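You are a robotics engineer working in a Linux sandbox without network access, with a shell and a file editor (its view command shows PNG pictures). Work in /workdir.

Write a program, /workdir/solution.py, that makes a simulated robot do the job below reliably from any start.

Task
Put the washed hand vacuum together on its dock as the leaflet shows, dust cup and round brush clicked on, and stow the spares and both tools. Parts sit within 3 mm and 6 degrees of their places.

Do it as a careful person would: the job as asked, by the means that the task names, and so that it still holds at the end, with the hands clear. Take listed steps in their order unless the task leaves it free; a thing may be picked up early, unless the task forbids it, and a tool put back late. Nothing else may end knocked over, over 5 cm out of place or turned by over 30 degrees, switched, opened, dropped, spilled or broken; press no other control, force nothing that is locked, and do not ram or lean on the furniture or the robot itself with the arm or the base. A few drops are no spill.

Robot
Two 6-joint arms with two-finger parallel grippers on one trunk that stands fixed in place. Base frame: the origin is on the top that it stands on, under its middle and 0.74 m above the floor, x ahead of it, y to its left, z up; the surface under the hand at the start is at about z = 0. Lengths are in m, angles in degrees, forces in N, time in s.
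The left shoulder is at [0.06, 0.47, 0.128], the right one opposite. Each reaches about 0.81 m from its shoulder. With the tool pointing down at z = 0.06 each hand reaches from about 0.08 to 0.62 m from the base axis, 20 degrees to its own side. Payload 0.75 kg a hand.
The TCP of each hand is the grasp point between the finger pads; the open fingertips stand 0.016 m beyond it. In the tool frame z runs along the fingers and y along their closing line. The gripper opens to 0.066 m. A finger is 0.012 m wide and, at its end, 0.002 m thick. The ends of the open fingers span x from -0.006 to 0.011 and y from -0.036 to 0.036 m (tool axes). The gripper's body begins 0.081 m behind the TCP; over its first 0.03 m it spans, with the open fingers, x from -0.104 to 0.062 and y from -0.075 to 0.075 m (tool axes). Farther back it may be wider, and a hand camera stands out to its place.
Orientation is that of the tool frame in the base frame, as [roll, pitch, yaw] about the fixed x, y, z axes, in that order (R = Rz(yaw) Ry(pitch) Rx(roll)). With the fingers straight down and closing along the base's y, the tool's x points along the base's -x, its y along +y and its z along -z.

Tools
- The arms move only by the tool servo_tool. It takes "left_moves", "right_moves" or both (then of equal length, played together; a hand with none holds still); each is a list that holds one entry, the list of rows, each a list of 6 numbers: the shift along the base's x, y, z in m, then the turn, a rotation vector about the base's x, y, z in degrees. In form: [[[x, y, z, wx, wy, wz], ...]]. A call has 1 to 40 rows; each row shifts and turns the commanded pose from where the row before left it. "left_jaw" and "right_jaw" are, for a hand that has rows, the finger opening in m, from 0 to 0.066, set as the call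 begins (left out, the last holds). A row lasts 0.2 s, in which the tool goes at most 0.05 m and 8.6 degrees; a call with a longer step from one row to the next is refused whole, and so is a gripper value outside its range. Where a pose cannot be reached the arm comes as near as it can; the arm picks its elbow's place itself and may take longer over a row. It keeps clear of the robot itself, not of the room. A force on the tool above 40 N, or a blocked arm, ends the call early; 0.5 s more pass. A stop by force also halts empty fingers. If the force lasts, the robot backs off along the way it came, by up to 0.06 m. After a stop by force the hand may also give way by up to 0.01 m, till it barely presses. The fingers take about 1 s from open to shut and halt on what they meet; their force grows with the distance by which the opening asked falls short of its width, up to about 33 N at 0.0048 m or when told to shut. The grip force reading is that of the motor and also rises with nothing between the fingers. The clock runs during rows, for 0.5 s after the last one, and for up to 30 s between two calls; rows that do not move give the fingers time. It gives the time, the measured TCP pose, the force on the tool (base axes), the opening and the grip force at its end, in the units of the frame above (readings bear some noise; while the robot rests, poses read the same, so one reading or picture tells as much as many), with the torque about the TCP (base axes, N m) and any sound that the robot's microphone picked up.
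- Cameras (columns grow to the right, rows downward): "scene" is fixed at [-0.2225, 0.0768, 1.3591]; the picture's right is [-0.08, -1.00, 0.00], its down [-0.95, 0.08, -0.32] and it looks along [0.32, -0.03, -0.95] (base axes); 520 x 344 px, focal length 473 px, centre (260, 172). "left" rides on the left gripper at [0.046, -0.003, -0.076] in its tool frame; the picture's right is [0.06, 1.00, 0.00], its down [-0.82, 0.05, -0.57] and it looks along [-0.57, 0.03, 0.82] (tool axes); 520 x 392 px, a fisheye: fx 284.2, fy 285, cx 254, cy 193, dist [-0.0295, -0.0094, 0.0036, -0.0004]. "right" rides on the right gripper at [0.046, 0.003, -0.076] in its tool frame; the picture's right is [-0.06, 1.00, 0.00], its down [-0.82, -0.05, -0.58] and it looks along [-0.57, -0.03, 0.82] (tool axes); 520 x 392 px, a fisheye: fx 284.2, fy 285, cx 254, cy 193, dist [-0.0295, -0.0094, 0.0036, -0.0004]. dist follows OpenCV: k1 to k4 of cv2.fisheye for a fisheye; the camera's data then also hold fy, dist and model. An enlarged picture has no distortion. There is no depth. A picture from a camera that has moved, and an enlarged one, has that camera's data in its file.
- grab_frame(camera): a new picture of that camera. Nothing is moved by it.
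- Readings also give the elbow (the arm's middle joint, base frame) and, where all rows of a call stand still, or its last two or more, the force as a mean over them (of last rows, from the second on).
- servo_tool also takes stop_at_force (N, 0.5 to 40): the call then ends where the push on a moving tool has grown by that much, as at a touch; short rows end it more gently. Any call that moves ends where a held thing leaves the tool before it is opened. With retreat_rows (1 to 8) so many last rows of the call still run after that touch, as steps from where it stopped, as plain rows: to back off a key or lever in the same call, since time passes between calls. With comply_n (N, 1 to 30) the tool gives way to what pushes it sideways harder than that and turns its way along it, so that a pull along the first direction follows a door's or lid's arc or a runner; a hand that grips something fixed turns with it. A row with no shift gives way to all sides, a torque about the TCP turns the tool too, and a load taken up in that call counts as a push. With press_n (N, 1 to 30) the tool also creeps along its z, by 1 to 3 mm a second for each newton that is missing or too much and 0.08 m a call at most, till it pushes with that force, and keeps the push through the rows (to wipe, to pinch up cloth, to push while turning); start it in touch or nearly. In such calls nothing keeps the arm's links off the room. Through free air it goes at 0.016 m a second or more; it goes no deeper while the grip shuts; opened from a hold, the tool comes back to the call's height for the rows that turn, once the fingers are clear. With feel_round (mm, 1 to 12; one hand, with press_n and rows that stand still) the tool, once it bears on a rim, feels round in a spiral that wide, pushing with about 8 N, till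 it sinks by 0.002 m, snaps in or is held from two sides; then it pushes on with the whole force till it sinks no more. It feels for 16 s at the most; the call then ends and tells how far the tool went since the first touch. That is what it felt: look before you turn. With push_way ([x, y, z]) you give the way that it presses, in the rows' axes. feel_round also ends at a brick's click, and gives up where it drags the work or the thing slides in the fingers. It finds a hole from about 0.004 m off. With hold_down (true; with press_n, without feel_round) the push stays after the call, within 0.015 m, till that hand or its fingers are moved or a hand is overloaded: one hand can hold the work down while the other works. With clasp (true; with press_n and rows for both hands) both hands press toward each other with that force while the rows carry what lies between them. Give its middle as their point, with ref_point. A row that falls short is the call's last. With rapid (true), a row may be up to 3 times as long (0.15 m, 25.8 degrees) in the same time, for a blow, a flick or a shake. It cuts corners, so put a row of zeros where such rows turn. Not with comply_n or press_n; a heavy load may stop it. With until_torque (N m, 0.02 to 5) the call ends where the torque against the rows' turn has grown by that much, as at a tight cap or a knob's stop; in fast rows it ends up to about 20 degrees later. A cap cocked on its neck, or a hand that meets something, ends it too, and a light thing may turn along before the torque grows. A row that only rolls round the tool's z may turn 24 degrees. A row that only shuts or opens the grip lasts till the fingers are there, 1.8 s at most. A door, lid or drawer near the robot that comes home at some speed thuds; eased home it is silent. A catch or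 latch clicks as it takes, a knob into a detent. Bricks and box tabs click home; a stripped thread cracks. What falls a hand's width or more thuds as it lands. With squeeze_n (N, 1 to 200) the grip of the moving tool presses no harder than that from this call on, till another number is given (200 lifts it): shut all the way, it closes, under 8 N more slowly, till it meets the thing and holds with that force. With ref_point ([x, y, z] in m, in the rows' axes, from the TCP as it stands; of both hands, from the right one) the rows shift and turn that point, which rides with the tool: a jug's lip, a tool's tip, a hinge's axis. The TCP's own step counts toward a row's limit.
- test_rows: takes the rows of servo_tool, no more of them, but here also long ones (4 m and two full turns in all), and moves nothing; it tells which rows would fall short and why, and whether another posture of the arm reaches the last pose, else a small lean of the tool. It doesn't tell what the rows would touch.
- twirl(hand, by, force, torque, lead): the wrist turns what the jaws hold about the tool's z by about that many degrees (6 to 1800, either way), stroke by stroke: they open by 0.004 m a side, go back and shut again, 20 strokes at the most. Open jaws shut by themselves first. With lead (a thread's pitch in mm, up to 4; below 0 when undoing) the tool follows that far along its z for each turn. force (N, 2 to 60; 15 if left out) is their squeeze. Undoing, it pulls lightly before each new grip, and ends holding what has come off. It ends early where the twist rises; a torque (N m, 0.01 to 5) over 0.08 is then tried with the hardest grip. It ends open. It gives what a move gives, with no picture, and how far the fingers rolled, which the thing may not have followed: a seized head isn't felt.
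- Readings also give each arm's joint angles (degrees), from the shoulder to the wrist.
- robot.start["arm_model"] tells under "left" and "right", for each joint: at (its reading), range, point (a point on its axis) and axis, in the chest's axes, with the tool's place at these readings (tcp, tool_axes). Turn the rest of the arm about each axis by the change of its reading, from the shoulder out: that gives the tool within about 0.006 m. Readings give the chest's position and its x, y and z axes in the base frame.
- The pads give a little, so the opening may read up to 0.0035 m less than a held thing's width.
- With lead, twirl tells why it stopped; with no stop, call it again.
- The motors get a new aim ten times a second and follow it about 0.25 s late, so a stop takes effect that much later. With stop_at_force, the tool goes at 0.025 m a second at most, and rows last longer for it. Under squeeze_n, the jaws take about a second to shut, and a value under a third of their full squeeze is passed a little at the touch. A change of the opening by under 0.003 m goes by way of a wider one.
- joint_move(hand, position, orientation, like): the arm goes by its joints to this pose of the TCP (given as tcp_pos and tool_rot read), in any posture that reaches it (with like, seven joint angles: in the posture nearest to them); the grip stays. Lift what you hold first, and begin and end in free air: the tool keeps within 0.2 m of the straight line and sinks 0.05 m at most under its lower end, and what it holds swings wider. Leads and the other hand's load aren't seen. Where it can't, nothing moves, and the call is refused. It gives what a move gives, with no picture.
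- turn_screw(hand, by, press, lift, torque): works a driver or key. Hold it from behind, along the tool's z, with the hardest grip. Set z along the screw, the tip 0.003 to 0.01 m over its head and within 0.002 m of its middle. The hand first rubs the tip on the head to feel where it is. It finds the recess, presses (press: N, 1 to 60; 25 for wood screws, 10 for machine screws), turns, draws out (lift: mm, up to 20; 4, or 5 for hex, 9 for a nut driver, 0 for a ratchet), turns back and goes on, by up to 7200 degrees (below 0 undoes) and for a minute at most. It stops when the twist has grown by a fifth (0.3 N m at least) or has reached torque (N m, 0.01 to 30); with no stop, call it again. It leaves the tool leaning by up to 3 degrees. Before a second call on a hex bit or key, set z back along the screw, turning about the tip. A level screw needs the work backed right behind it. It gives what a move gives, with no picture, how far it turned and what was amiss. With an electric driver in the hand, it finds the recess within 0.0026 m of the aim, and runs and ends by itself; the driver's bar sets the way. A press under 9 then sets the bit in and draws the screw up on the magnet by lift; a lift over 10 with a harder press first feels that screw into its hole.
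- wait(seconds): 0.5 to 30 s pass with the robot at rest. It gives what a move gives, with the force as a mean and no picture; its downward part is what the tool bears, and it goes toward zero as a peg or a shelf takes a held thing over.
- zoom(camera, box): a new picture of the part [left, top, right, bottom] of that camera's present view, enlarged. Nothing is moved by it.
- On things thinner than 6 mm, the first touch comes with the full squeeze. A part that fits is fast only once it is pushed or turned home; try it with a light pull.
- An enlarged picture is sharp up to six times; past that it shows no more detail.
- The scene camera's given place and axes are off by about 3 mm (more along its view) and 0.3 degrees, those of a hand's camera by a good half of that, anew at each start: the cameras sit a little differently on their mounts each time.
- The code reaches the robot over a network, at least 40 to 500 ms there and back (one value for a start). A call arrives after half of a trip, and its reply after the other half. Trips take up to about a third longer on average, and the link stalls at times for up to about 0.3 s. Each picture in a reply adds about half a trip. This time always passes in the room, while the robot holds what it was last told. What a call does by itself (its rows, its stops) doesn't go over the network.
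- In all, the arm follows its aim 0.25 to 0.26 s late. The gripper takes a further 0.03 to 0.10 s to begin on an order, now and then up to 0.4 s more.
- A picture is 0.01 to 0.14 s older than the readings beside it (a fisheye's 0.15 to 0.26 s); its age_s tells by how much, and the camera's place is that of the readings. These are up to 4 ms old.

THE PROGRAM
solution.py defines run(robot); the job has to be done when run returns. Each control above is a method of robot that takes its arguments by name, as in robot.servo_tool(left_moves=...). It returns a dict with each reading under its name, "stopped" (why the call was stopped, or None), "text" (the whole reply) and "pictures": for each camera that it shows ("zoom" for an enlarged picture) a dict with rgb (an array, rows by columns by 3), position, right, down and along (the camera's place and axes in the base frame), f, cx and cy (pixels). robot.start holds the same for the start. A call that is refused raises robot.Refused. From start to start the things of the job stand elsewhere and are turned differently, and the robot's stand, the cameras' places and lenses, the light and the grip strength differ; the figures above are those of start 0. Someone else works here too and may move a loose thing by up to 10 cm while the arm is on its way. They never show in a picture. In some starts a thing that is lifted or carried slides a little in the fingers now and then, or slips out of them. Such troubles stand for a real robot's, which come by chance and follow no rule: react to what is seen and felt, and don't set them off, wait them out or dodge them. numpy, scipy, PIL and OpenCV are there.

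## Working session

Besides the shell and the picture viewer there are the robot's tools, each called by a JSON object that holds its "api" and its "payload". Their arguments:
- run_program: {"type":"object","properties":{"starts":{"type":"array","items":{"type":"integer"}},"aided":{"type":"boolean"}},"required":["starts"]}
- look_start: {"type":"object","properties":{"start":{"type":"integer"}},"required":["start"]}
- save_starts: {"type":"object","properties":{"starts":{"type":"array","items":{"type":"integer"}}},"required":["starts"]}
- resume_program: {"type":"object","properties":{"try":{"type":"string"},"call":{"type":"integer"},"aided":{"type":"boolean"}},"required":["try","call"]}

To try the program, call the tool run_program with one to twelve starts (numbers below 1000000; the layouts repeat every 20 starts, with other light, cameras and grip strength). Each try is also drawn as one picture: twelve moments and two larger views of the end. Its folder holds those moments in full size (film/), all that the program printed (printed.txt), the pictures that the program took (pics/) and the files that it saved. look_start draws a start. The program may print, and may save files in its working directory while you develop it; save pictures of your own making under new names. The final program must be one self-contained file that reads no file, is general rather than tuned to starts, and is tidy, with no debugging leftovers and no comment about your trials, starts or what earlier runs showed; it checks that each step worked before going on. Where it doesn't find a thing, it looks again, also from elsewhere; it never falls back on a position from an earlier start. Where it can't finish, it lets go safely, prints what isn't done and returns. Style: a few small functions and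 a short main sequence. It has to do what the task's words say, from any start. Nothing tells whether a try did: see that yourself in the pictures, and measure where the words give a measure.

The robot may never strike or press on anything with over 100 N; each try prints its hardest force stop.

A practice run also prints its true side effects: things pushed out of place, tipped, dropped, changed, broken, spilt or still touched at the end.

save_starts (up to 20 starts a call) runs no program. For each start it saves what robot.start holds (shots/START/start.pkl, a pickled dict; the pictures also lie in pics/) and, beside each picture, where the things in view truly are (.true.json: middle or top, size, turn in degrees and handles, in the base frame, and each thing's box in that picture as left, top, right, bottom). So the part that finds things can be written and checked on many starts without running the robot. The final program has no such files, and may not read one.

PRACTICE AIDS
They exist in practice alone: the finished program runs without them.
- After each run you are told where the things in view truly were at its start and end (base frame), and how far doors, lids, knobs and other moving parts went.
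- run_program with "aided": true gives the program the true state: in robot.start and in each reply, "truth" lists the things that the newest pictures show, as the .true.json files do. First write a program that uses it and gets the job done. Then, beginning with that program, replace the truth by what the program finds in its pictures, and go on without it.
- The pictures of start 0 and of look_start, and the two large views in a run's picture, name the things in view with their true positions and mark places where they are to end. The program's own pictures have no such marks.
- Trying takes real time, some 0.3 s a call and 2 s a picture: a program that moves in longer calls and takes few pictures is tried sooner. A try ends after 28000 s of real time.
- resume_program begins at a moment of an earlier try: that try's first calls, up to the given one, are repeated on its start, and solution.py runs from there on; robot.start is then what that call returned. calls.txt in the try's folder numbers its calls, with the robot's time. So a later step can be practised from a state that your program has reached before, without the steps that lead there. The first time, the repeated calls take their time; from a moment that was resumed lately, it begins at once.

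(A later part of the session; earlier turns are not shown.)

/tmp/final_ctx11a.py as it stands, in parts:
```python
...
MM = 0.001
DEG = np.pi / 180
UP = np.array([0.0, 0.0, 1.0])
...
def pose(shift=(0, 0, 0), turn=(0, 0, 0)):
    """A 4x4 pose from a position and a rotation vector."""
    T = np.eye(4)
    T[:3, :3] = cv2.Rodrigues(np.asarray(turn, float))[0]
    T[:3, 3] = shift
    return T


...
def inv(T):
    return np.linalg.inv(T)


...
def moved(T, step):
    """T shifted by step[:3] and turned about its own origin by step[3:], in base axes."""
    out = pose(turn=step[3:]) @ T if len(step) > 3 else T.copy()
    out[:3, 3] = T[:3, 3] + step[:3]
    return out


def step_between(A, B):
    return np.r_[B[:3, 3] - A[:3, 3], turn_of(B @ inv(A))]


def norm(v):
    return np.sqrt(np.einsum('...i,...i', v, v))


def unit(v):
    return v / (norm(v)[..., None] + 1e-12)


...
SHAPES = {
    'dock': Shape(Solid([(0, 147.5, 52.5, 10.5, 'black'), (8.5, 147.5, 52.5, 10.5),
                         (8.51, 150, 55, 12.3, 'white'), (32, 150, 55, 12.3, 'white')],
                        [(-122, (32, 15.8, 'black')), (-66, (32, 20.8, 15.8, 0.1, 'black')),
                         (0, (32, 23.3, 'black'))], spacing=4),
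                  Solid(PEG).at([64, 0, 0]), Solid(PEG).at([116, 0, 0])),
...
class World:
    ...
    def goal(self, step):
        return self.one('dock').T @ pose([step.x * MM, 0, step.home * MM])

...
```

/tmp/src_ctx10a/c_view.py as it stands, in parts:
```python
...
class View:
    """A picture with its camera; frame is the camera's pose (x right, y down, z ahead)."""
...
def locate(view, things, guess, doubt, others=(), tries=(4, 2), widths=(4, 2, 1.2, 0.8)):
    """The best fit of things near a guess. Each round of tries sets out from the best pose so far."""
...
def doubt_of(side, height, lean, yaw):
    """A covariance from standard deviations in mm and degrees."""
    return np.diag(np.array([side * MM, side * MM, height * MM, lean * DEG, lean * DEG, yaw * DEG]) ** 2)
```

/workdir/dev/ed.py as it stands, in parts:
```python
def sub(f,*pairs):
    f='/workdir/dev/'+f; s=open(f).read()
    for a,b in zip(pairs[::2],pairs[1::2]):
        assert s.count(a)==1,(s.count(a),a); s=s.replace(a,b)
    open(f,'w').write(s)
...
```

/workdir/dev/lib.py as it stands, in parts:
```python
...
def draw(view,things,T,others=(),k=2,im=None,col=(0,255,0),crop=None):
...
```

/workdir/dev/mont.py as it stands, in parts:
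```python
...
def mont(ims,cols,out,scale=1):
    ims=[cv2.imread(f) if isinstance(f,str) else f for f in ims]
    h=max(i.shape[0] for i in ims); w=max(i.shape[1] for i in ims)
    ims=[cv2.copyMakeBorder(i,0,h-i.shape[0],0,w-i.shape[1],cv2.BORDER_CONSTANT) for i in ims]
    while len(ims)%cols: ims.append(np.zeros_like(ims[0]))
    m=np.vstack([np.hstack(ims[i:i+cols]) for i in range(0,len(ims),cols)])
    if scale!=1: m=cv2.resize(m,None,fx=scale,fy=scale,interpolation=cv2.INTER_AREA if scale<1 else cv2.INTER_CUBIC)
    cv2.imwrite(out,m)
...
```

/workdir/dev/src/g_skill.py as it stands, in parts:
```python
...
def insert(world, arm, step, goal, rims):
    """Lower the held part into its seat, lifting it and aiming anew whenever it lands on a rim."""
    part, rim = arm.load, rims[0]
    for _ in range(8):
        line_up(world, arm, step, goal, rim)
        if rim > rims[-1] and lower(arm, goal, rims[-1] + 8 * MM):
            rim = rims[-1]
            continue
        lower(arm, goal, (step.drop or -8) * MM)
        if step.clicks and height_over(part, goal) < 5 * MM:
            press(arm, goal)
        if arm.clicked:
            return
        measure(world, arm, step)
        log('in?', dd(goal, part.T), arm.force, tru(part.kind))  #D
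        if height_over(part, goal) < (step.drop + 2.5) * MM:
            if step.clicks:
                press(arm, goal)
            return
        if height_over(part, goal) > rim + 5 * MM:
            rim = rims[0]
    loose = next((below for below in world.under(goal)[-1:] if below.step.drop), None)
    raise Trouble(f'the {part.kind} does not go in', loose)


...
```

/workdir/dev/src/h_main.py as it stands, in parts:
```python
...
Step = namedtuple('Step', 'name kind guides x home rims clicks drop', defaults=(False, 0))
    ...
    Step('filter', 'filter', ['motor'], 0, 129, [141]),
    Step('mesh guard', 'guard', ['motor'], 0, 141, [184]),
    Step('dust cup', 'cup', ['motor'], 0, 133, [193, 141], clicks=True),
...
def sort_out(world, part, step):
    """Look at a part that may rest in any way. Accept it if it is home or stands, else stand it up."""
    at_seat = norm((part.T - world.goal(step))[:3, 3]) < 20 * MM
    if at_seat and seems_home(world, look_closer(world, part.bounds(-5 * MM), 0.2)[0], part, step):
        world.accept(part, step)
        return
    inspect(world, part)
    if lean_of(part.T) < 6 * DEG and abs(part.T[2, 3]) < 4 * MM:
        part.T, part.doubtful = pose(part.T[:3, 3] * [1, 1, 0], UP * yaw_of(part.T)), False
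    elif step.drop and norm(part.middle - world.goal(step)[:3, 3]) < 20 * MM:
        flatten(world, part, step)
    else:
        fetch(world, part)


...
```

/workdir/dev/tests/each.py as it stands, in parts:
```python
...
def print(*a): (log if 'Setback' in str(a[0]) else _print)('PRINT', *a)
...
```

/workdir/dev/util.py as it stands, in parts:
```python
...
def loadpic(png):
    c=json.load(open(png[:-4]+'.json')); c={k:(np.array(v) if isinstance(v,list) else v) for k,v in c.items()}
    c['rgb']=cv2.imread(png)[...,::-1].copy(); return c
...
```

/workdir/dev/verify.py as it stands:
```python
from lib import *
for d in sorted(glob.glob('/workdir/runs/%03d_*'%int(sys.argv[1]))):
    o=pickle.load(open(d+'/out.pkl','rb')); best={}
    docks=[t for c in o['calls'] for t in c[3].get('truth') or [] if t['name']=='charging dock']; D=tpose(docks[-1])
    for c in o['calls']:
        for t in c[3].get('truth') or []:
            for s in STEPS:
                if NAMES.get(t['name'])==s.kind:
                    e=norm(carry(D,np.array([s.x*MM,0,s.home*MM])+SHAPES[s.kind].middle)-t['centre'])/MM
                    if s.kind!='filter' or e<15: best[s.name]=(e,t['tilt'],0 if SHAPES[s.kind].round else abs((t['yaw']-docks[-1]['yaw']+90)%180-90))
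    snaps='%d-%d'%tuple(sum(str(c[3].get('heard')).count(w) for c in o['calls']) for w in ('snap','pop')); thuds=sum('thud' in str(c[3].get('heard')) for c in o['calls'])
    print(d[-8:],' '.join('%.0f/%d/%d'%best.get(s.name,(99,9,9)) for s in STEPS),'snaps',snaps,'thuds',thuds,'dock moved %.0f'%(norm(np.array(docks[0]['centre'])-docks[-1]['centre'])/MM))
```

```bash
cd /workdir/dev; ls tests; cat show.py; python3 - <<'E'
L=[l.split() for l in open('/workdir/runs/055_start274/calls.txt')]
s=''.join({'servo_tool':'s','grab_frame':'g','zoom':'z'}.get(l[3],'?') for l in L)
for i in range(0,len(s),100): print(i+1,L[i][1],s[i:i+100])
E
```

```text
aided.py
arm.py
calib.py
caught.py
collect.py
cupseat.py
discs.py
drops.py
each.py
first.py
flat.py
keepout.py
pops.py
rel.py
repress.py
resume.inc
from lib import *
# show.py run cols scale call call ...
o=loadrun(sys.argv[1]); ims=[]
for n in sys.argv[4:]:
    im=None
    for i,f in enumerate([f for f in o['fits'] if int(f['tag'][:f['tag'].index('_')])==int(n)]):
        im=draw(fview(f),unn(f['things']),f['T'],unn(f['others']),im=im,col=[(0,255,0),(255,0,255),(0,255,255),(255,255,0)][i%4])
        cv2.putText(im,'%s %s %.2f'%(n,f['things'][0][0],f['score']),(200,30+30*i),0,1,(0,0,255),2)
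    if im is None:
        im=cv2.resize(cv2.imread(o['png'][int(n)]),None,fx=2,fy=2); cv2.putText(im,n,(200,30),0,1,(0,0,255),2)
    ims.append(im)
mont(ims,int(sys.argv[2]),'/tmp/m.png',float(sys.argv[3]))
1 1.9 ssggzzzzzzzzzzzzsgsgszszssgsgsggzsssgzssssssssssssgzsssszssgzzzzzzzzzzzssgssgszszssgsgsggzssgzssssgz
101 129.4 sssszzssgzzzzzzzzzzssgsgszszsssgsgssggzssgzsssssssssssgzsssszssgzzzzzzzzzssgsgszssszsssgsgsggzssgzss
201 264.5 sssssssssssssssssgzsssszssgzzzzzzzzssgsgszszssgsgssggzssgzssssssssssssssssssgzsgzssssssssssgzsgzssss
301 397.8 sssssgzssgzsssssssssgzssgzsssssssssssssssssgzzzzzzzsgsgszssszssssgsgssggzssgzsssssssssssssssgzzzzzzs
401 555.1 sgsgszszssgsgsssssssssssssgzzzzzzssgsgszszsssssgsgssggzsssgzsssssssssssgzsssszssgzzzzzzssgsgszsszssg
501 699.1 sgsggzsssgzssgzsgzssssssssssgzssgzssgzssssssssssgzssgzssssssgzssssssssssgzssgzsgzssssssgzssssssssssg
601 827.3 zssgzsssssssgzssssssssssgzsssgzzzzzssgsssssssssssssssssgssgszszssssgsgsggzssgzsssssgzsssssssgzsssszs
701 990.1 sgzzzzzzssgsgszszssgsgssggzssgzssssssssssssgzsssszssgzzzzzzssgsgszsszssgsgsggzssgzsssssssssssssgzsss
801 1127.0 szssgzzzzzz
```

View /workdir/runs/055_start274/film.png

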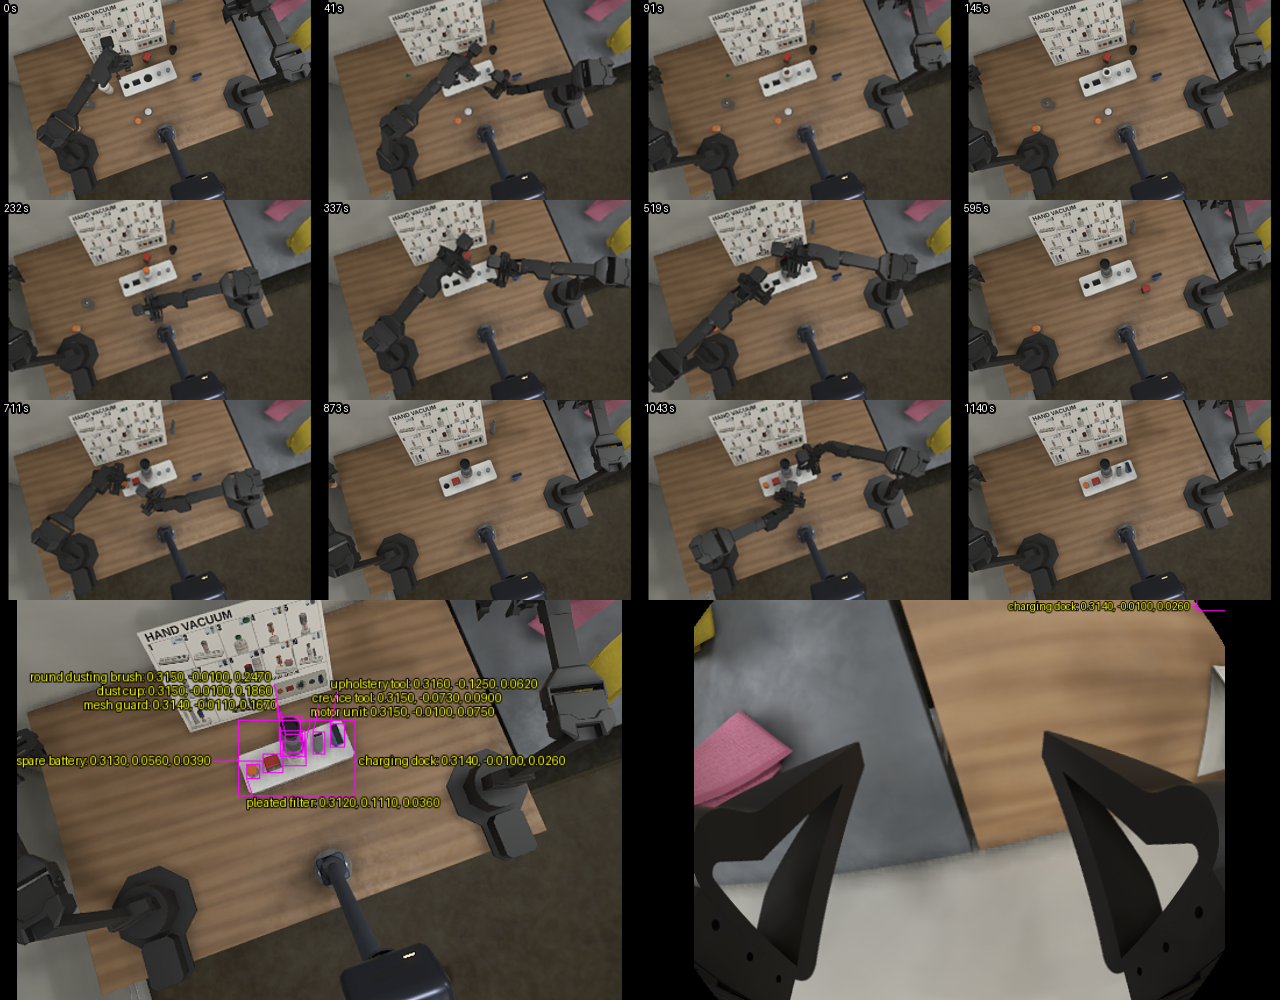

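```bash
cd /workdir/dev; cat > raw.py <<'E'
import sys,glob,os
from PIL import Image,ImageDraw
r,s=sys.argv[1].split(':'); d='/workdir/runs/%03d_start%s'%(int(r),s); cols,size=int(sys.argv[2]),int(sys.argv[3])
L=[l.split() for l in open(d+'/calls.txt')]
files=sorted([f for f in glob.glob(d+'/pics/*.png') if '/000_' not in f],key=lambda f:int(os.path.basename(f).split('_')[0]))
P=[(int(l[0]),l[3],f) for l,f in zip([l for l in L if l[3] in('zoom','grab_frame')],files)]
sel=[p for p in P if int(sys.argv[4])<=p[0]<=int(sys.argv[5]) and p[1][0] in sys.argv[6]]
M=Image.new('RGB',(size*cols,size*((len(sel)+cols-1)//cols)))
for i,(n,_,f) in enumerate(sel):
    im=Image.open(f).convert('RGB'); im.thumbnail((size,size)); ImageDraw.Draw(im).text((3,3),str(n),fill='yellow'); M.paste(im,(i%cols*size,i//cols*size))
M.save('/tmp/m.png')
E
python3 raw.py 55:274 5 256 509 572 zg
```

```text
(no output)
```

View /tmp/m.png

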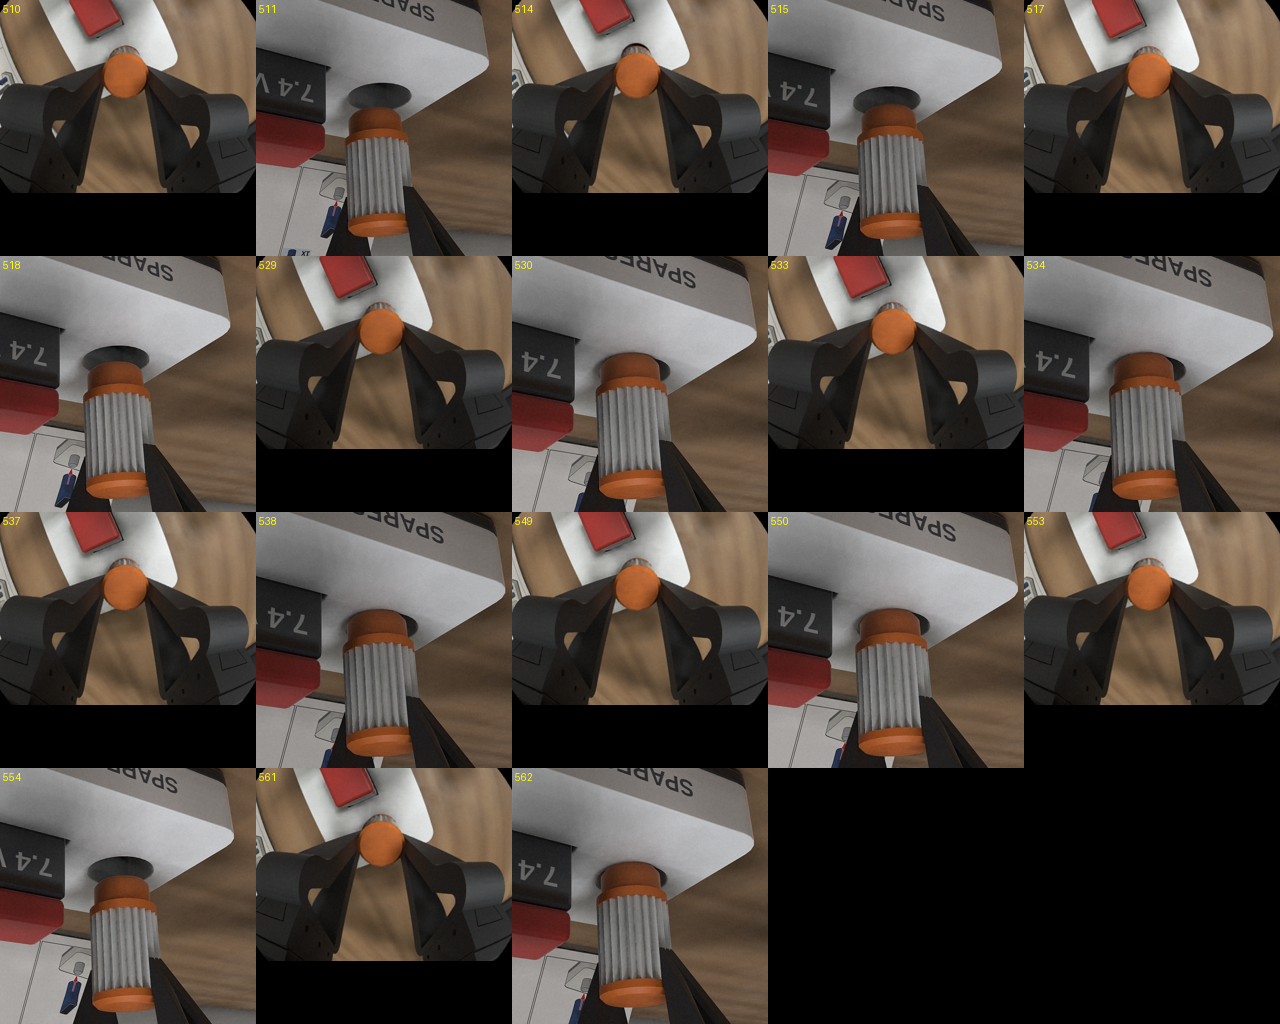

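```bash
cd /workdir/dev; python3 raw.py 55:274 5 256 560 630 z; cat tests/first.py | head -30; cat tests/resume.inc | head -40; sed -n 29,80p z_dev.py
```

```text
def dd(A,B): return step_between(A,B)/[MM,MM,MM,DEG,DEG,DEG]
def sight(world, arm, things, extra=0):
    anchor = things[0].T
    view = arm.look()
    fit = locate(view, [(t.shape, inv(anchor) @ t.T) for t in things], anchor, arm.doubt_at(anchor) + extra, world.placed(things))
    log('sight',things[0].kind,fit.score,fit.count,dd(anchor,fit.T),np.sqrt(fit.spread.diagonal())/[MM,MM,MM,DEG,DEG,DEG])
    if fit.score > 0.3: arm.correct(fit, anchor)
    return view
def inhand(world,arm,view,d):
    part=arm.load; part.T=arm.tool@arm.grip
    fit=locate(view,[(part.shape,np.eye(4))],part.T,d,world.placed([part]))
    log('inhand',fit.score,fit.count,dd(part.T,fit.T))
    if fit.score>0.3: arm.grip=inv(arm.tool)@fit.T; part.T=fit.T
def st(part): return (carry(part.T,UP*part.shape.height/2)/MM,round(lean_of(part.T)/DEG,1),tru(part.kind))
def run(robot):
    w=World(robot); w.things=truth_things(_S.truth)
    dock=w.one('dock')
    for arm in w.arms: park(w,arm)
    robot.grab_frame(camera='scene'); w.things=truth_things(_S.truth); dock=w.one('dock')
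    for arm in w.arms:
        d=unit((dock.T[:3,3]-arm.shoulder)*[1,1,0])
        travel(w,arm,pose(dock.T[:3,3]-0.08*d)@grip_pose(0.2,np.arctan2(d[1],d[0]),0))
        sight(w,arm,[dock]); log('error',arm.error/[MM,MM,MM,DEG,DEG,DEG]); park(w,arm)
    last=None
    for kind,base,x,z,rim in STEPS:
        goal=dock.T@pose([x*MM,0,z*MM])
        m,part=min([(best_move(w,p,goal,(rim-z+15)*MM),p) for p in w.things if p.kind==kind and not p.seated],key=lambda a:a[0].cost)
        if m.arm is None: log('no move',kind); continue
        arm=m.arm; log('=====',kind,m.note)
        if last and last is not arm: park(w,last)
def resumed(robot, start):
    import pickle
    robot.start = pickle.load(open('/workdir/shots/%d/start.pkl' % start, 'rb'))
    for k, p in robot.start['pictures'].items(): p['tag'] = '000_' + k
    world = World(robot)
    reply = robot.wait(seconds=0.5)
    for arm in world.arms:
        arm.read(reply); arm.aim, arm.adrift = arm.q - give(arm.q)[0] + arm.trim, True
    world.look()
    for t in truth_things(_S.truth):
        world.put(next(x for x in world.lost if x.kind == t.kind), t.T)
    return world
            for k in r:
                if 'heard' in k and r[k]: log('SOUND',k,r[k])
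            return r
        return f
_vinit=View.__init__
def _vi(s,p,*a,**k): _vinit(s,p,*a,**k); s.tag=p.get('tag')
View.__init__=_vi
def _names(L):
    N={id(v):k for k,v in [*SHAPES.items(),*[(k,v) for k,v in globals().items() if isinstance(v,Shape)]]}
    return [(N.get(id(a)),b) for a,b in L]
_locate=locate
def locate(view,things,guess,doubt,others=(),*k,**kw):
    fit=_locate(view,things,guess,doubt,others,*k,**kw)
    _S.fits.append(dict(tag=view.tag,frame=view.frame.copy(),things=_names(things),guess=guess,doubt=doubt,others=_names(others),blockers=_names(view.blockers),balls=getattr(view,'balls',None),T=fit.T,score=fit.score,spread=fit.spread,count=fit.count,truth=_S.truth,k=k))
    return fit
_run=run
def run(robot):
    t0=_time.time()
    try: _run(_Proxy(robot))
    except Exception:
        log(_tb.format_exc()); print(_tb.format_exc()[-600:])
    finally:
        _pickle.dump(dict(fits=_S.fits,calls=_S.calls,kept=_S.kept),open('out.pkl','wb'))
        print('calls',_S.n,'sim',round(_S.t),'real',round(_time.time()-t0),'cpu',round(_time.process_time()))
def dd(A,B): return step_between(A,B)/[MM,MM,MM,DEG,DEG,DEG]
def sd(C): return np.sqrt(abs(C.diagonal()))/[MM,MM,MM,DEG,DEG,DEG]
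```

View /tmp/m.png

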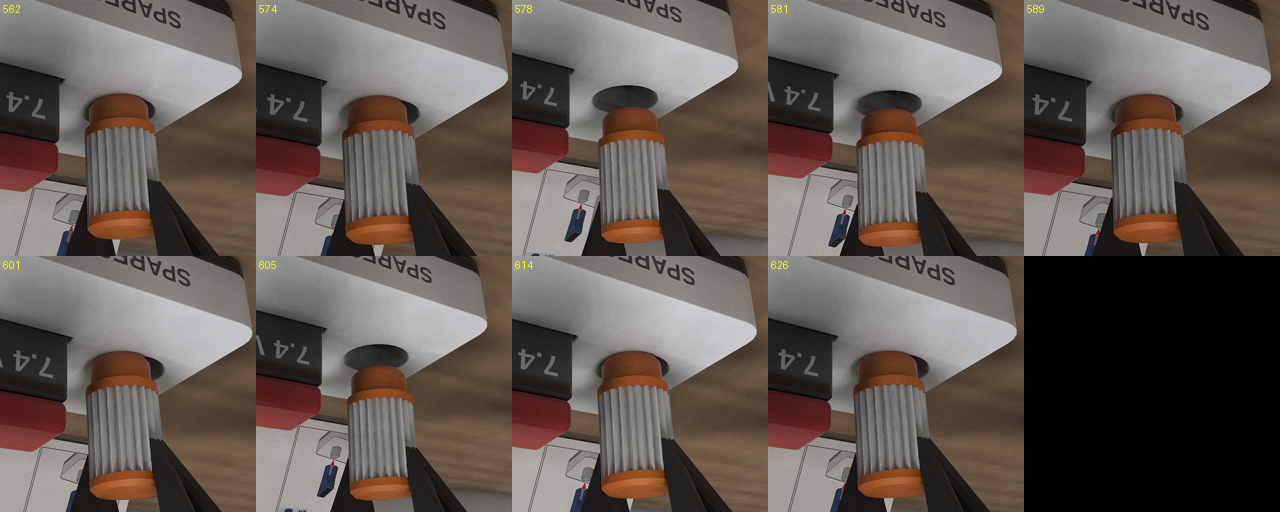

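```bash
cd /workdir/dev; cp -r src /tmp/src_054; python3 - <<'E'
from ed import *
sub('src/h_main.py',"""    Step('mesh guard', 'guard', ['motor'], 0, 141, [184]),""","""    Step('mesh guard', 'guard', ['motor'], 0, 141, [184], drop=1.5),""",
"elif step.drop and norm(","elif part.kind == 'disc' and norm(")
sub('src/g_skill.py',"if below.step.drop), None)","if below.kind == 'disc'), None)")
E
grep -n "\.drop" src/*.py; python3 build.py dev
```

```text
src/f_survey.py:160:            if step.drop:
src/g_skill.py:252:        lower(arm, goal, (step.drop or -8) * MM)
src/g_skill.py:259:        if height_over(part, goal) < (step.drop + 2.5) * MM:
1972 lines
```

{"api": "run_program", "payload": {"starts": [274,279,252,262,267,235], "aided": true}}

```text
start 274: the program ran to its end; ended at 901 s after 638 calls; force stops 0; side effects: none; picture: runs/056_start274/film.png
truly, at the start (base frame, m): charging dock middle [0.314, -0.01, 0.026], turned -89.0 degrees; motor unit middle [0.327, 0.21, 0.067], turned 145.0 degrees; scent disc middle [0.443, 0.295, 0.006], turned 169.0 degrees; pleated filter middle [0.184, 0.426, 0.028], turned -39.0 degrees; mesh guard middle [0.14, 0.048, 0.026], turned -107.0 degrees; spare battery middle [0.42, -0.042, 0.031], turned -46.0 degrees; pleated filter middle [0.114, 0.114, 0.028], turned -19.0 degrees; crevice tool middle [0.53, -0.233, 0.058], turned 13.0 degrees; upholstery tool middle [0.233, -0.255, 0.03], turned 0.0 degrees; dust cup middle [0.287, 0.332, 0.053], turned 130.0 degrees; round dusting brush middle [0.415, -0.19, 0.028], turned 93.0 degrees; leaflet middle [0.572, 0.029, 0.133], turned -92.0 degrees
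truly, at the end (base frame, m): charging dock middle [0.314, -0.01, 0.026], turned -89.0 degrees; motor unit middle [0.314, -0.01, 0.075], turned 134.0 degrees; pleated filter middle [0.312, 0.113, 0.036], turned 52.0 degrees; mesh guard middle [0.314, -0.011, 0.167], turned -137.0 degrees; spare battery middle [0.313, 0.056, 0.039], turned -89.0 degrees; crevice tool middle [0.315, -0.073, 0.09], turned 91.0 degrees; upholstery tool middle [0.316, -0.125, 0.062], turned 90.0 degrees; dust cup middle [0.314, -0.01, 0.186], turned 95.0 degrees; round dusting brush middle [0.314, -0.01, 0.247], turned 75.0 degrees
The hand vacuum is together on its dock, and the spares and tools are stowed.
calls 638 sim 899 real 1065 cpu 101

start 279: the program ran to its end; ended at 827 s after 607 calls; force stops 0; side effects: none; picture: runs/056_start279/film.png
truly, at the start (base frame, m): charging dock middle [0.37, -0.015, 0.026], turned -91.0 degrees; motor unit middle [0.18, 0.154, 0.067], turned -60.0 degrees; scent disc middle [0.263, -0.051, 0.006], turned -82.0 degrees; pleated filter middle [0.507, 0.292, 0.028], turned -164.0 degrees; mesh guard middle [0.177, 0.267, 0.026], turned 92.0 degrees; spare battery middle [0.47, -0.232, 0.031], turned -95.0 degrees; pleated filter middle [0.302, 0.224, 0.028], turned 36.0 degrees; crevice tool middle [0.199, -0.242, 0.058], turned 154.0 degrees; upholstery tool middle [0.489, -0.362, 0.03], turned 3.0 degrees; dust cup middle [0.474, 0.219, 0.053], turned 89.0 degrees; round dusting brush middle [0.15, 0.033, 0.028], turned 70.0 degrees; leaflet middle [0.624, -0.012, 0.133], turned -92.0 degrees
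truly, at the end (base frame, m): charging dock middle [0.37, -0.015, 0.026], turned -91.0 degrees; motor unit middle [0.37, -0.016, 0.075], turned -44.0 degrees; mesh guard middle [0.37, -0.017, 0.167], turned -16.0 degrees; spare battery middle [0.371, 0.05, 0.039], turned -92.0 degrees; pleated filter middle [0.373, 0.106, 0.036], turned 1.0 degrees; crevice tool middle [0.368, -0.079, 0.09], turned -91.0 degrees; upholstery tool middle [0.367, -0.131, 0.062], turned 88.0 degrees; dust cup middle [0.37, -0.016, 0.186], turned 30.0 degrees; round dusting brush middle [0.37, -0.016, 0.247], turned 81.0 degrees
The hand vacuum is together on its dock, and the spares and tools are stowed.
calls 607 sim 824 real 983 cpu 97

start 252: the program ran to its end; ended at 807 s after 594 calls; force stops 0; side effects: none; picture: runs/056_start252/film.png
truly, at the start (base frame, m): charging dock middle [0.384, 0.09, 0.026], turned -90.0 degrees; motor unit middle [0.485, 0.049, 0.067], turned -101.0 degrees; scent disc middle [0.113, -0.051, 0.006], turned 173.0 degrees; pleated filter middle [0.138, 0.266, 0.028], turned 51.0 degrees; mesh guard middle [0.195, 0.008, 0.026], turned 178.0 degrees; spare battery middle [0.175, 0.135, 0.031], turned 89.0 degrees; pleated filter middle [0.121, 0.054, 0.028], turned 141.0 degrees; crevice tool middle [0.424, -0.152, 0.058], turned -65.0 degrees; upholstery tool middle [0.35, -0.145, 0.03], turned -134.0 degrees; dust cup middle [0.376, 0.327, 0.053], turned 139.0 degrees; round dusting brush middle [0.139, -0.147, 0.028], turned -113.0 degrees; leaflet middle [0.632, 0.1, 0.133], turned -89.0 degrees
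truly, at the end (base frame, m): charging dock middle [0.384, 0.09, 0.026], turned -90.0 degrees; motor unit middle [0.384, 0.089, 0.075], turned -101.0 degrees; pleated filter middle [0.385, 0.211, 0.036], turned 68.0 degrees; mesh guard middle [0.383, 0.089, 0.167], turned -159.0 degrees; spare battery middle [0.384, 0.156, 0.039], turned 91.0 degrees; crevice tool middle [0.384, 0.027, 0.09], turned -90.0 degrees; upholstery tool middle [0.384, -0.026, 0.062], turned -90.0 degrees; dust cup middle [0.384, 0.089, 0.186], turned 111.0 degrees; round dusting brush middle [0.384, 0.089, 0.247], turned -83.0 degrees
The hand vacuum is together on its dock, and the spares and tools are stowed.
calls 594 sim 805 real 981 cpu 97

start 262: the program ran to its end; ended at 837 s after 589 calls; force stops 0; side effects: none; picture: runs/056_start262/film.png
truly, at the start (base frame, m): charging dock middle [0.352, 0.112, 0.026], turned -87.0 degrees; motor unit middle [0.218, 0.276, 0.067], turned 2.0 degrees; scent disc middle [0.378, -0.139, 0.006], turned 21.0 degrees; pleated filter middle [0.375, 0.309, 0.028], turned -118.0 degrees; mesh guard middle [0.225, 0.182, 0.026], turned 108.0 degrees; spare battery middle [0.241, 0.102, 0.031], turned 34.0 degrees; pleated filter middle [0.472, 0.191, 0.028], turned 76.0 degrees; crevice tool middle [0.129, -0.019, 0.058], turned -68.0 degrees; upholstery tool middle [0.253, -0.004, 0.03], turned 0.0 degrees; dust cup middle [0.503, 0.443, 0.053], turned 11.0 degrees; round dusting brush middle [0.454, -0.211, 0.028], turned -12.0 degrees; leaflet middle [0.618, 0.103, 0.133], turned -89.0 degrees
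truly, at the end (base frame, m): charging dock middle [0.352, 0.112, 0.026], turned -87.0 degrees; motor unit middle [0.353, 0.111, 0.075], turned 5.0 degrees; pleated filter middle [0.346, 0.233, 0.036], turned -132.0 degrees; mesh guard middle [0.354, 0.111, 0.167], turned 127.0 degrees; spare battery middle [0.35, 0.177, 0.039], turned -87.0 degrees; crevice tool middle [0.356, 0.048, 0.09], turned -86.0 degrees; upholstery tool middle [0.358, -0.004, 0.062], turned 93.0 degrees; dust cup middle [0.353, 0.111, 0.186], turned -32.0 degrees; round dusting brush middle [0.353, 0.111, 0.247], turned 107.0 degrees
The hand vacuum is together on its dock, and the spares and tools are stowed.
calls 589 sim 834 real 1001 cpu 92

start 267: the program ran to its end; ended at 910 s after 587 calls; force stops 0; side effects: none; picture: runs/056_start267/film.png
truly, at the start (base frame, m): charging dock middle [0.345, 0.02, 0.026], turned -91.0 degrees; motor unit middle [0.477, 0.181, 0.067], turned -154.0 degrees; scent disc middle [0.384, 0.269, 0.006], turned -24.0 degrees; pleated filter middle [0.264, 0.256, 0.028], turned -69.0 degrees; mesh guard middle [0.164, 0.089, 0.026], turned 160.0 degrees; spare battery middle [0.222, -0.334, 0.031], turned -35.0 degrees; pleated filter middle [0.173, -0.037, 0.028], turned 155.0 degrees; crevice tool middle [0.249, -0.027, 0.058], turned 89.0 degrees; upholstery tool middle [0.384, -0.18, 0.03], turned -13.0 degrees; dust cup middle [0.535, 0.331, 0.053], turned 59.0 degrees; round dusting brush middle [0.399, -0.27, 0.028], turned -89.0 degrees; leaflet middle [0.633, -0.01, 0.133], turned -90.0 degrees
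truly, at the end (base frame, m): charging dock middle [0.345, 0.02, 0.026], turned -91.0 degrees; motor unit middle [0.346, 0.019, 0.075], turned 175.0 degrees; pleated filter middle [0.348, 0.141, 0.036], turned -40.0 degrees; mesh guard middle [0.345, 0.02, 0.167], turned -155.0 degrees; spare battery middle [0.346, 0.086, 0.039], turned -91.0 degrees; crevice tool middle [0.345, -0.044, 0.09], turned 89.0 degrees; upholstery tool middle [0.343, -0.096, 0.062], turned 89.0 degrees; dust cup middle [0.346, 0.019, 0.186], turned 25.0 degrees; round dusting brush middle [0.346, 0.019, 0.247], turned -164.0 degrees
The hand vacuum is together on its dock, and the spares and tools are stowed.
calls 587 sim 906 real 1022 cpu 94

start 235: the program ran to its end; ended at 995 s after 643 calls; force stops 0; side effects: none; picture: runs/056_start235/film.png
truly, at the start (base frame, m): charging dock middle [0.375, -0.017, 0.026], turned -93.0 degrees; motor unit middle [0.212, 0.259, 0.067], turned 112.0 degrees; scent disc middle [0.243, -0.027, 0.006], turned 152.0 degrees; pleated filter middle [0.522, 0.27, 0.028], turned -27.0 degrees; mesh guard middle [0.305, 0.208, 0.026], turned -53.0 degrees; spare battery middle [0.531, -0.353, 0.031], turned 21.0 degrees; pleated filter middle [0.158, -0.058, 0.028], turned -116.0 degrees; crevice tool middle [0.493, 0.035, 0.058], turned 78.0 degrees; upholstery tool middle [0.482, -0.088, 0.03], turned 39.0 degrees; dust cup middle [0.388, 0.322, 0.053], turned -73.0 degrees; round dusting brush middle [0.49, -0.255, 0.028], turned 60.0 degrees; leaflet middle [0.633, -0.01, 0.133], turned -90.0 degrees
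truly, at the end (base frame, m): charging dock middle [0.375, -0.017, 0.026], turned -93.0 degrees; motor unit middle [0.376, -0.017, 0.075], turned 110.0 degrees; pleated filter middle [0.381, 0.105, 0.036], turned -47.0 degrees; mesh guard middle [0.375, -0.018, 0.167], turned -119.0 degrees; spare battery middle [0.379, 0.048, 0.039], turned 88.0 degrees; crevice tool middle [0.372, -0.08, 0.09], turned 88.0 degrees; upholstery tool middle [0.37, -0.133, 0.062], turned 88.0 degrees; dust cup middle [0.376, -0.017, 0.186], turned -148.0 degrees; round dusting brush middle [0.376, -0.017, 0.247], turned 131.0 degrees
The hand vacuum is together on its dock, and the spares and tools are stowed.
calls 643 sim 991 real 1112 cpu 118
```

```bash
cd /workdir/dev; sed -n 148,172p src/f_survey.py; python3 verify.py 56; for s in 274 279 252 262 267 235; do r=56:$s; f=/workdir/runs/056_start$s/log.txt; a=$(grep "===== guard" $f | tail -1 | cut -d' ' -f1); b=$(grep "===== cup" $f | head -1| cut -d' ' -f1); echo $r; ./lg $r $a $b "over|down 1.5|in\?|END"; done; f=/workdir/runs/056_start274/log.txt; a=$(grep "===== filter" $f | tail -1 | cut -d' ' -f1); b=$(grep "===== crevice" $f | head -1| cut -d' ' -f1); ./lg 56:274 $((a+12)) $b "sight|watch|grip|over|in\?|END"
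```

```text
        yield [Rest(yaw // 90, turned(yaw), STANDING) for yaw in range(0, 360, 6)], table[::3]
    elif not thing.doubtful:
        yield rests_on(shape, [(0, 0)]), table
    elif dock:
        top, *plate = dock.shape.solids[0].rows[-1]
        ground = table + np.outer(side_gap(*carry(inv(dock.T), table).T[:2], *plate) < 0, UP * top)
        if step and step.kind == thing.kind:
            goal = world.goal(step)
            leans = [(lean, turned(yaw) @ pose(turn=[0, lean * DEG, 0]) @ turned(yaw_of(goal) / DEG - yaw))
                     for lean, yaw in [(0, 0), *product((10, 20, 30), range(0, 360, 30))]]
            spots = product(range(-9, 10, 3), range(-9, 10, 3), range(0, step.rims[0] - step.home + 1, 3))
            yield [Rest(0, leans[0][1], doubt_of(1, 5, 2, 3))], goal[:3, 3] + np.outer(range(0, 6, 2), UP * MM)
            if step.drop:
                yield rests_on(shape, product(range(30, 91, 15), [0]), doubt_of(1, 1, 9, 9)), goal[None, :3, 3]
            yield [Rest(lean, T, PROPPED) for lean, T in leans], goal[:3, 3] + np.array(list(spots)) * MM
        yield rests_on(shape, stable_sides(shape, 30)), ground
        if not found_well():
            by_something = world.gaps(np.c_[table + 0.02 * UP, np.full(len(table), shape.reach)], [thing]) < 5 * MM
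            yield rests_on(shape, product(range(15, 180, 15), spins(shape, 45)), PROPPED), ground[by_something]


def appraise(world, pictures, thing, T, doubt):
    """Fit a thing near pose T, in one picture after another. The merit tells how well edges and
    colours agree with it; it is less where little of it is in sight or it would run into something."""
    shape, merits, counts, shown = thing.shape, [], [], 0
start235 1/0/0 0/0/0 1/0/0 1/0/0 1/0/0 1/0/0 1/0/1 1/0/0 1/0/1 1/0/1 snaps 2-0 thuds 0 dock moved 0
start252 1/0/0 1/0/0 2/0/0 1/0/0 1/0/0 1/0/0 0/0/1 1/0/0 1/0/0 0/0/0 snaps 2-0 thuds 0 dock moved 0
start262 1/0/0 2/0/0 2/0/0 2/0/0 2/0/0 2/0/0 2/0/0 1/0/0 1/0/1 0/0/0 snaps 2-0 thuds 0 dock moved 0
start267 2/0/0 1/0/0 2/0/0 0/0/0 2/0/0 2/0/0 0/0/0 1/0/0 1/0/0 0/0/0 snaps 2-0 thuds 0 dock moved 0
start274 1/0/0 1/0/0 0/0/0 1/0/0 1/0/0 1/0/0 0/0/0 1/0/0 1/0/0 1/0/1 snaps 2-0 thuds 0 dock moved 0
start279 1/0/0 1/0/0 2/0/0 2/0/0 1/0/0 1/0/0 1/0/1 1/0/0 1/0/0 1/0/1 snaps 2-0 thuds 0 dock moved 0
56:274
202 over [0.14 -0.35 52.0 0.0 -0.0 -0.0] guard xyz [314, -10, 219] yaw -142.0 tilt 0 foot 193
219 down 1.50 [-0.8 -1.49 0.6 -0.3 0.2 0.1] [-1.5 -3.7 -1.8]
221 in? [-0.52 -1.56 1.1 -0.7 0.6 -0.1] [-1.5 -3.7 -1.8] guard xyz [313, -11, 168] yaw -141.0 tilt 1 foot 142
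226 END [-0.2 -0.91 -0.43 -0.1 -0.0 59.9] True guard xyz [313, -10, 167] yaw -141.0 tilt 0 foot 141
56:279
213 over [-0.6 -0.18 53.41 -0.3 -0.0 0.0] guard xyz [369, -16, 221] yaw -16.0 tilt 0 foot 195
232 down 1.50 [0.8 -0.51 2.5 -0.1 -0.0 0.0] [6.8 -8.8 2.8]
234 in? [0.37 -0.23 2.6 -0.1 -0.2 0.2] [6.8 -8.8 2.8] guard xyz [370, -17, 170] yaw -16.0 tilt 0 foot 144
239 END [0.27 -0.07 -0.3 -0.0 -0.0 -14.6] True guard xyz [370, -17, 167] yaw -16.0 tilt 0 foot 141
56:252
197 over [-0.04 -0.84 50.9 -0.5 -0.0 0.3] guard xyz [384, 88, 219] yaw -158.0 tilt 0 foot 192
213 down 1.50 [-0.53 -0.6 2.3 -0.1 0.0 -0.0] [0.3 0.2 3.4]
215 in? [-0.21 -0.56 2.9 0.3 -0.0 0.0] [0.3 0.2 3.4] guard xyz [384, 88, 170] yaw -159.0 tilt 1 foot 144
220 END [-0.28 0.51 -0.5 0.0 0.4 119.9] True guard xyz [383, 89, 167] yaw -159.0 tilt 0 foot 141
56:262
237 over [-0.32 -0.69 51.8 0.2 0.1 0.1] guard xyz [353, 110, 219] yaw 127.0 tilt 0 foot 193
251 down 1.50 [0.56 -0.1 1.5 -0.0 -0.2 -0.0] [1.7 -1.6 3.3]
253 in? [0.51 -0.19 1.2 -0.0 -0.2 -0.0] [1.7 -1.6 3.3] guard xyz [354, 111, 168] yaw 127.0 tilt 0 foot 142
258 END [1.01 1. -0.31 -0.1 0.0 105.3] True guard xyz [354, 112, 167] yaw 127.0 tilt 0 foot 141
56:267
200 over [-0.35 -0.59 52.3 -0.1 0.1 0.3] guard xyz [346, 19, 220] yaw -154.0 tilt 0 foot 193
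217 down 1.50 [-0.48 0.5 0.7 0.0 0.1 0.2] [3.2 -3.8 3.6]
219 in? [-0.58 0.1 0.46 0. 0.2 0.2] [3.2 -3.8 3.6] guard xyz [346, 20, 168] yaw -155.0 tilt 0 foot 142
224 END [-0.43 1.55 -0.5 -0.1 0.0 134.7] True guard xyz [345, 20, 167] yaw -155.0 tilt 0 foot 141
56:235
210 over [-0.23 -0.37 49.9 -0.5 0.4 0.3] guard xyz [375, -17, 218] yaw -118.0 tilt 0 foot 191
226 down 1.50 [0.4 -0.1 0.06 0.0 -0.0 0.0] [3.3 -4.3 2.7]
228 in? [0.52 -0.06 0.1 0.3 -0.2 0.1] [3.3 -4.3 2.7] guard xyz [376, -17, 167] yaw -119.0 tilt 1 foot 141
233 END [-0.16 0.17 -0.4 0.1 -0.1 30.0] True guard xyz [375, -18, 167] yaw -119.0 tilt 0 foot 141
482 grip 0.64 96 [1.76 -0.5 -0.6 -0.5 -0.9 -0.1]
484 sight left dock 0.68 153 [-0.67 2.3 -2.3 1.3 0.2 0.0]
486 sight right dock 0.72 582 [1.68 -0.1 0.0 0.0 -0.4 0.4]
487 grip 0.71 103 [-0.56 -1.9 0.2 -1.9 0.5 -0.0]
487 sight left dock 0.88 67 [-0.03 0.9 -0.6 -0.1 -0.0 0.1]
488 sight right dock 0.87 110 [-0.33 0.3 0.1 -0.0 0.1 -0.1]
488 watch 0.80 137 [0.54 0.3 0.1 0.7 -0.1 -0.2] ray [0.7 0.5 -0.3]
488 watch 0.80 135 [0.57 0.3 0.1 0.7 -0.1 -0.7] ray [0.7 0.5 -0.3]
491 grip 0.66 94 [-0.09 -0.4 0.2 -0.3 0.1 0.1]
491 sight left dock 0.91 66 [-0.06 0.4 -0.0 0.0 -0.0 -0.0]
492 sight right dock 0.82 85 [-0.26 0.1 -0.1 -0.0 -0.0 -0.0]
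492 watch 0.78 132 [0.29 1.3 -0.7 0.7 -0.1 -0.3] ray [0.7 0.5 -0.4]
492 watch 0.77 132 [0.32 1.3 -0.7 0.7 -0.1 -0.6] ray [0.7 0.5 -0.4]
492 over [-0.07 -0.74 31.5 0.5 -0.0 -0.0] filter xyz [312, 111, 67] yaw 53.0 tilt 1 foot 39
500 grip 0.73 93 [0.28 0.2 -0.2 0.0 0.0 0.2]
500 sight left dock 0.89 64 [-1. 1.02 -0.9 0.2 -0.0 -0.2]
501 sight right dock 0.80 80 [0.1 0.04 -0. -0.0 0.0 -0.0]
501 watch 0.72 109 [0.64 0.8 0.1 0.5 -0.3 0.5] ray [0.7 0.5 -0.4]
501 watch 0.73 109 [0.66 0.9 0.1 0.5 -0.3 0.7] ray [0.7 0.5 -0.4]
501 over [0.78 -1.35 21.7 -0.0 -0.1 1.] filter xyz [312, 111, 57] yaw 53.0 tilt 0 foot 29
514 grip 0.81 55 [0.39 0.2 1. 0.4 -0.6 0.0]
514 sight left dock 0.87 56 [-0.01 0.5 -0.1 0.2 -0.0 0.2]
515 sight right dock 0.80 73 [-0.17 -0.0 -0.1 -0.0 -0.0 -0.0]
515 watch 0.81 55 [-0.77 2.3 -0.1 3.3 -0.4 0.3] ray [0.7 0.4 -0.5]
515 watch 0.81 47 [-0.02 2.8 -0.4 3.4 -0.5 0.3] ray [0.7 0.4 -0.5]
515 in? [-0.59 -0.04 0.9 1.8 -1.0 -0.1] [-3.9 1.2 10.] filter xyz [311, 112, 36] yaw 52.0 tilt 3 foot 8
520 sight right dock 0.83 78 [-0.14 -0.2 0.1 0.0 0.0 -0.0]
520 watch 0.89 75 [0.09 0.3 0.3 0.1 0.0 0.3] ray [0.7 0.5 -0.5]
520 END [0.09 0.36 0.3 0.0 0.2 -179.6] True filter xyz [312, 113, 36] yaw 52.0 tilt 0 foot 8
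```

```bash
cd /workdir/dev; python3 - <<'E'
from ed import *
sub('src/f_survey.py',"            if step.drop:\n","            if thing.kind == 'disc':\n")
E
export OPENBLAS_NUM_THREADS=1; grep -n "^def locate" -A48 src/c_view.py; cat > _q.py <<'E'
from lib import *
np.set_printoptions(precision=1,suppress=True)
d='/workdir/runs/055_start274'
L=[l.split() for l in open(d+'/calls.txt')]
files=sorted([f for f in glob.glob(d+'/pics/*.png') if '/000_' not in f],key=lambda f:int(os.path.basename(f).split('_')[0]))
P={int(l[0]):f for l,f in zip([l for l in L if l[3] in('zoom','grab_frame')],files)}
D=pose([.314,-.010,0],[0,0,-89*DEG]); goal=D@pose([-.122,0,.008]); bat=(SHAPES['battery'],pose([-.066,0,.008]))
dd=lambda A,B: step_between(A,B)/[MM,MM,MM,DEG,DEG,DEG]
ims=[]
for n,h in [(515,34),(518,31),(554,33),(562,24),(581,31),(589,24),(605,33),(614,24)]:
    v=View(loadpic(P[n]))
    f=locate(v,[(SHAPES['dock'],np.eye(4)),bat],D,doubt_of(12,12,3,3),[(SHAPES['filter'],moved(goal,UP*h*MM))])
    v.frame=D@inv(f.T)@v.frame
    f=locate(v,[(SHAPES['dock'],np.eye(4)),bat],D,doubt_of(2,2,1,1),[(SHAPES['filter'],moved(goal,UP*h*MM))])
    v.frame=D@inv(f.T)@v.frame
    g=locate(v,[(SHAPES['filter'],np.eye(4))],moved(goal,UP*h*MM),doubt_of(6,6,4,1),[(SHAPES['dock'],D)])
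    print(n,round(f.score,2),round(g.score,2),dd(goal,g.T),'ray',unit(goal[:3,3]-v.frame[:3,3]))
    im=draw(v,[(SHAPES['dock'],np.eye(4)),bat],D); ims.append(draw(v,[(SHAPES['filter'],np.eye(4))],g.T,im=im,col=(255,0,255)))
mont(ims,4,'/tmp/m.png',0.4)
E
timeout 300 python3 _q.py
```

```text
170:def locate(view, things, guess, doubt, others=(), tries=(4, 2), widths=(4, 2, 1.2, 0.8)):
171-    """The best fit of things near a guess. Each round of tries sets out from the best pose so far."""
172-    def merit(fit):
173-        off = step_between(guess, fit.T)
174-        return fit.score - 0.004 * off @ np.linalg.solve(doubt, off)
175-
176-    best = Fit(guess, -1, doubt, 0)
177-    for count in tries:
178-        starts = likely_starts(view, things, best.T, doubt, others, count)
179-        best = max(best, *(fit_edges(view, things, T, guess, doubt, others, widths) for T in starts), key=merit)
180-    return best
181-
182-
183-def doubt_of(side, height, lean, yaw):
184-    """A covariance from standard deviations in mm and degrees."""
185-    return np.diag(np.array([side * MM, side * MM, height * MM, lean * DEG, lean * DEG, yaw * DEG]) ** 2)
186-
515 0.66 0.71 [ 0.7  1.4 30.1 -0.7 -0.3 -0.1] ray [ 0.7  0.5 -0.5]
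518 0.67 0.71 [-3.1 -2.7 31.7 -1.  -0.3 -0.2] ray [ 0.7  0.5 -0.5]
554 0.67 0.71 [-4.3 -2.5 33.7 -1.2  0.4 -0.1] ray [ 0.7  0.5 -0.5]
562 0.63 0.69 [-4.5 -3.3 23.5 -1.3  0.3 -0.2] ray [ 0.7  0.5 -0.5]
581 0.67 0.71 [-5.9 -4.4 34.4 -1.1  0.5 -0.1] ray [ 0.7  0.5 -0.5]
589 0.62 0.69 [-5.6 -4.4 23.7 -1.2  0.3 -0.1] ray [ 0.7  0.5 -0.5]
605 0.67 0.71 [-5.1 -2.6 35.5 -1.5  0.5 -0.2] ray [ 0.7  0.5 -0.5]
614 0.64 0.68 [-4.  -3.3 23.7 -2.1  0.2 -0.3] ray [ 0.7  0.5 -0.5]
```

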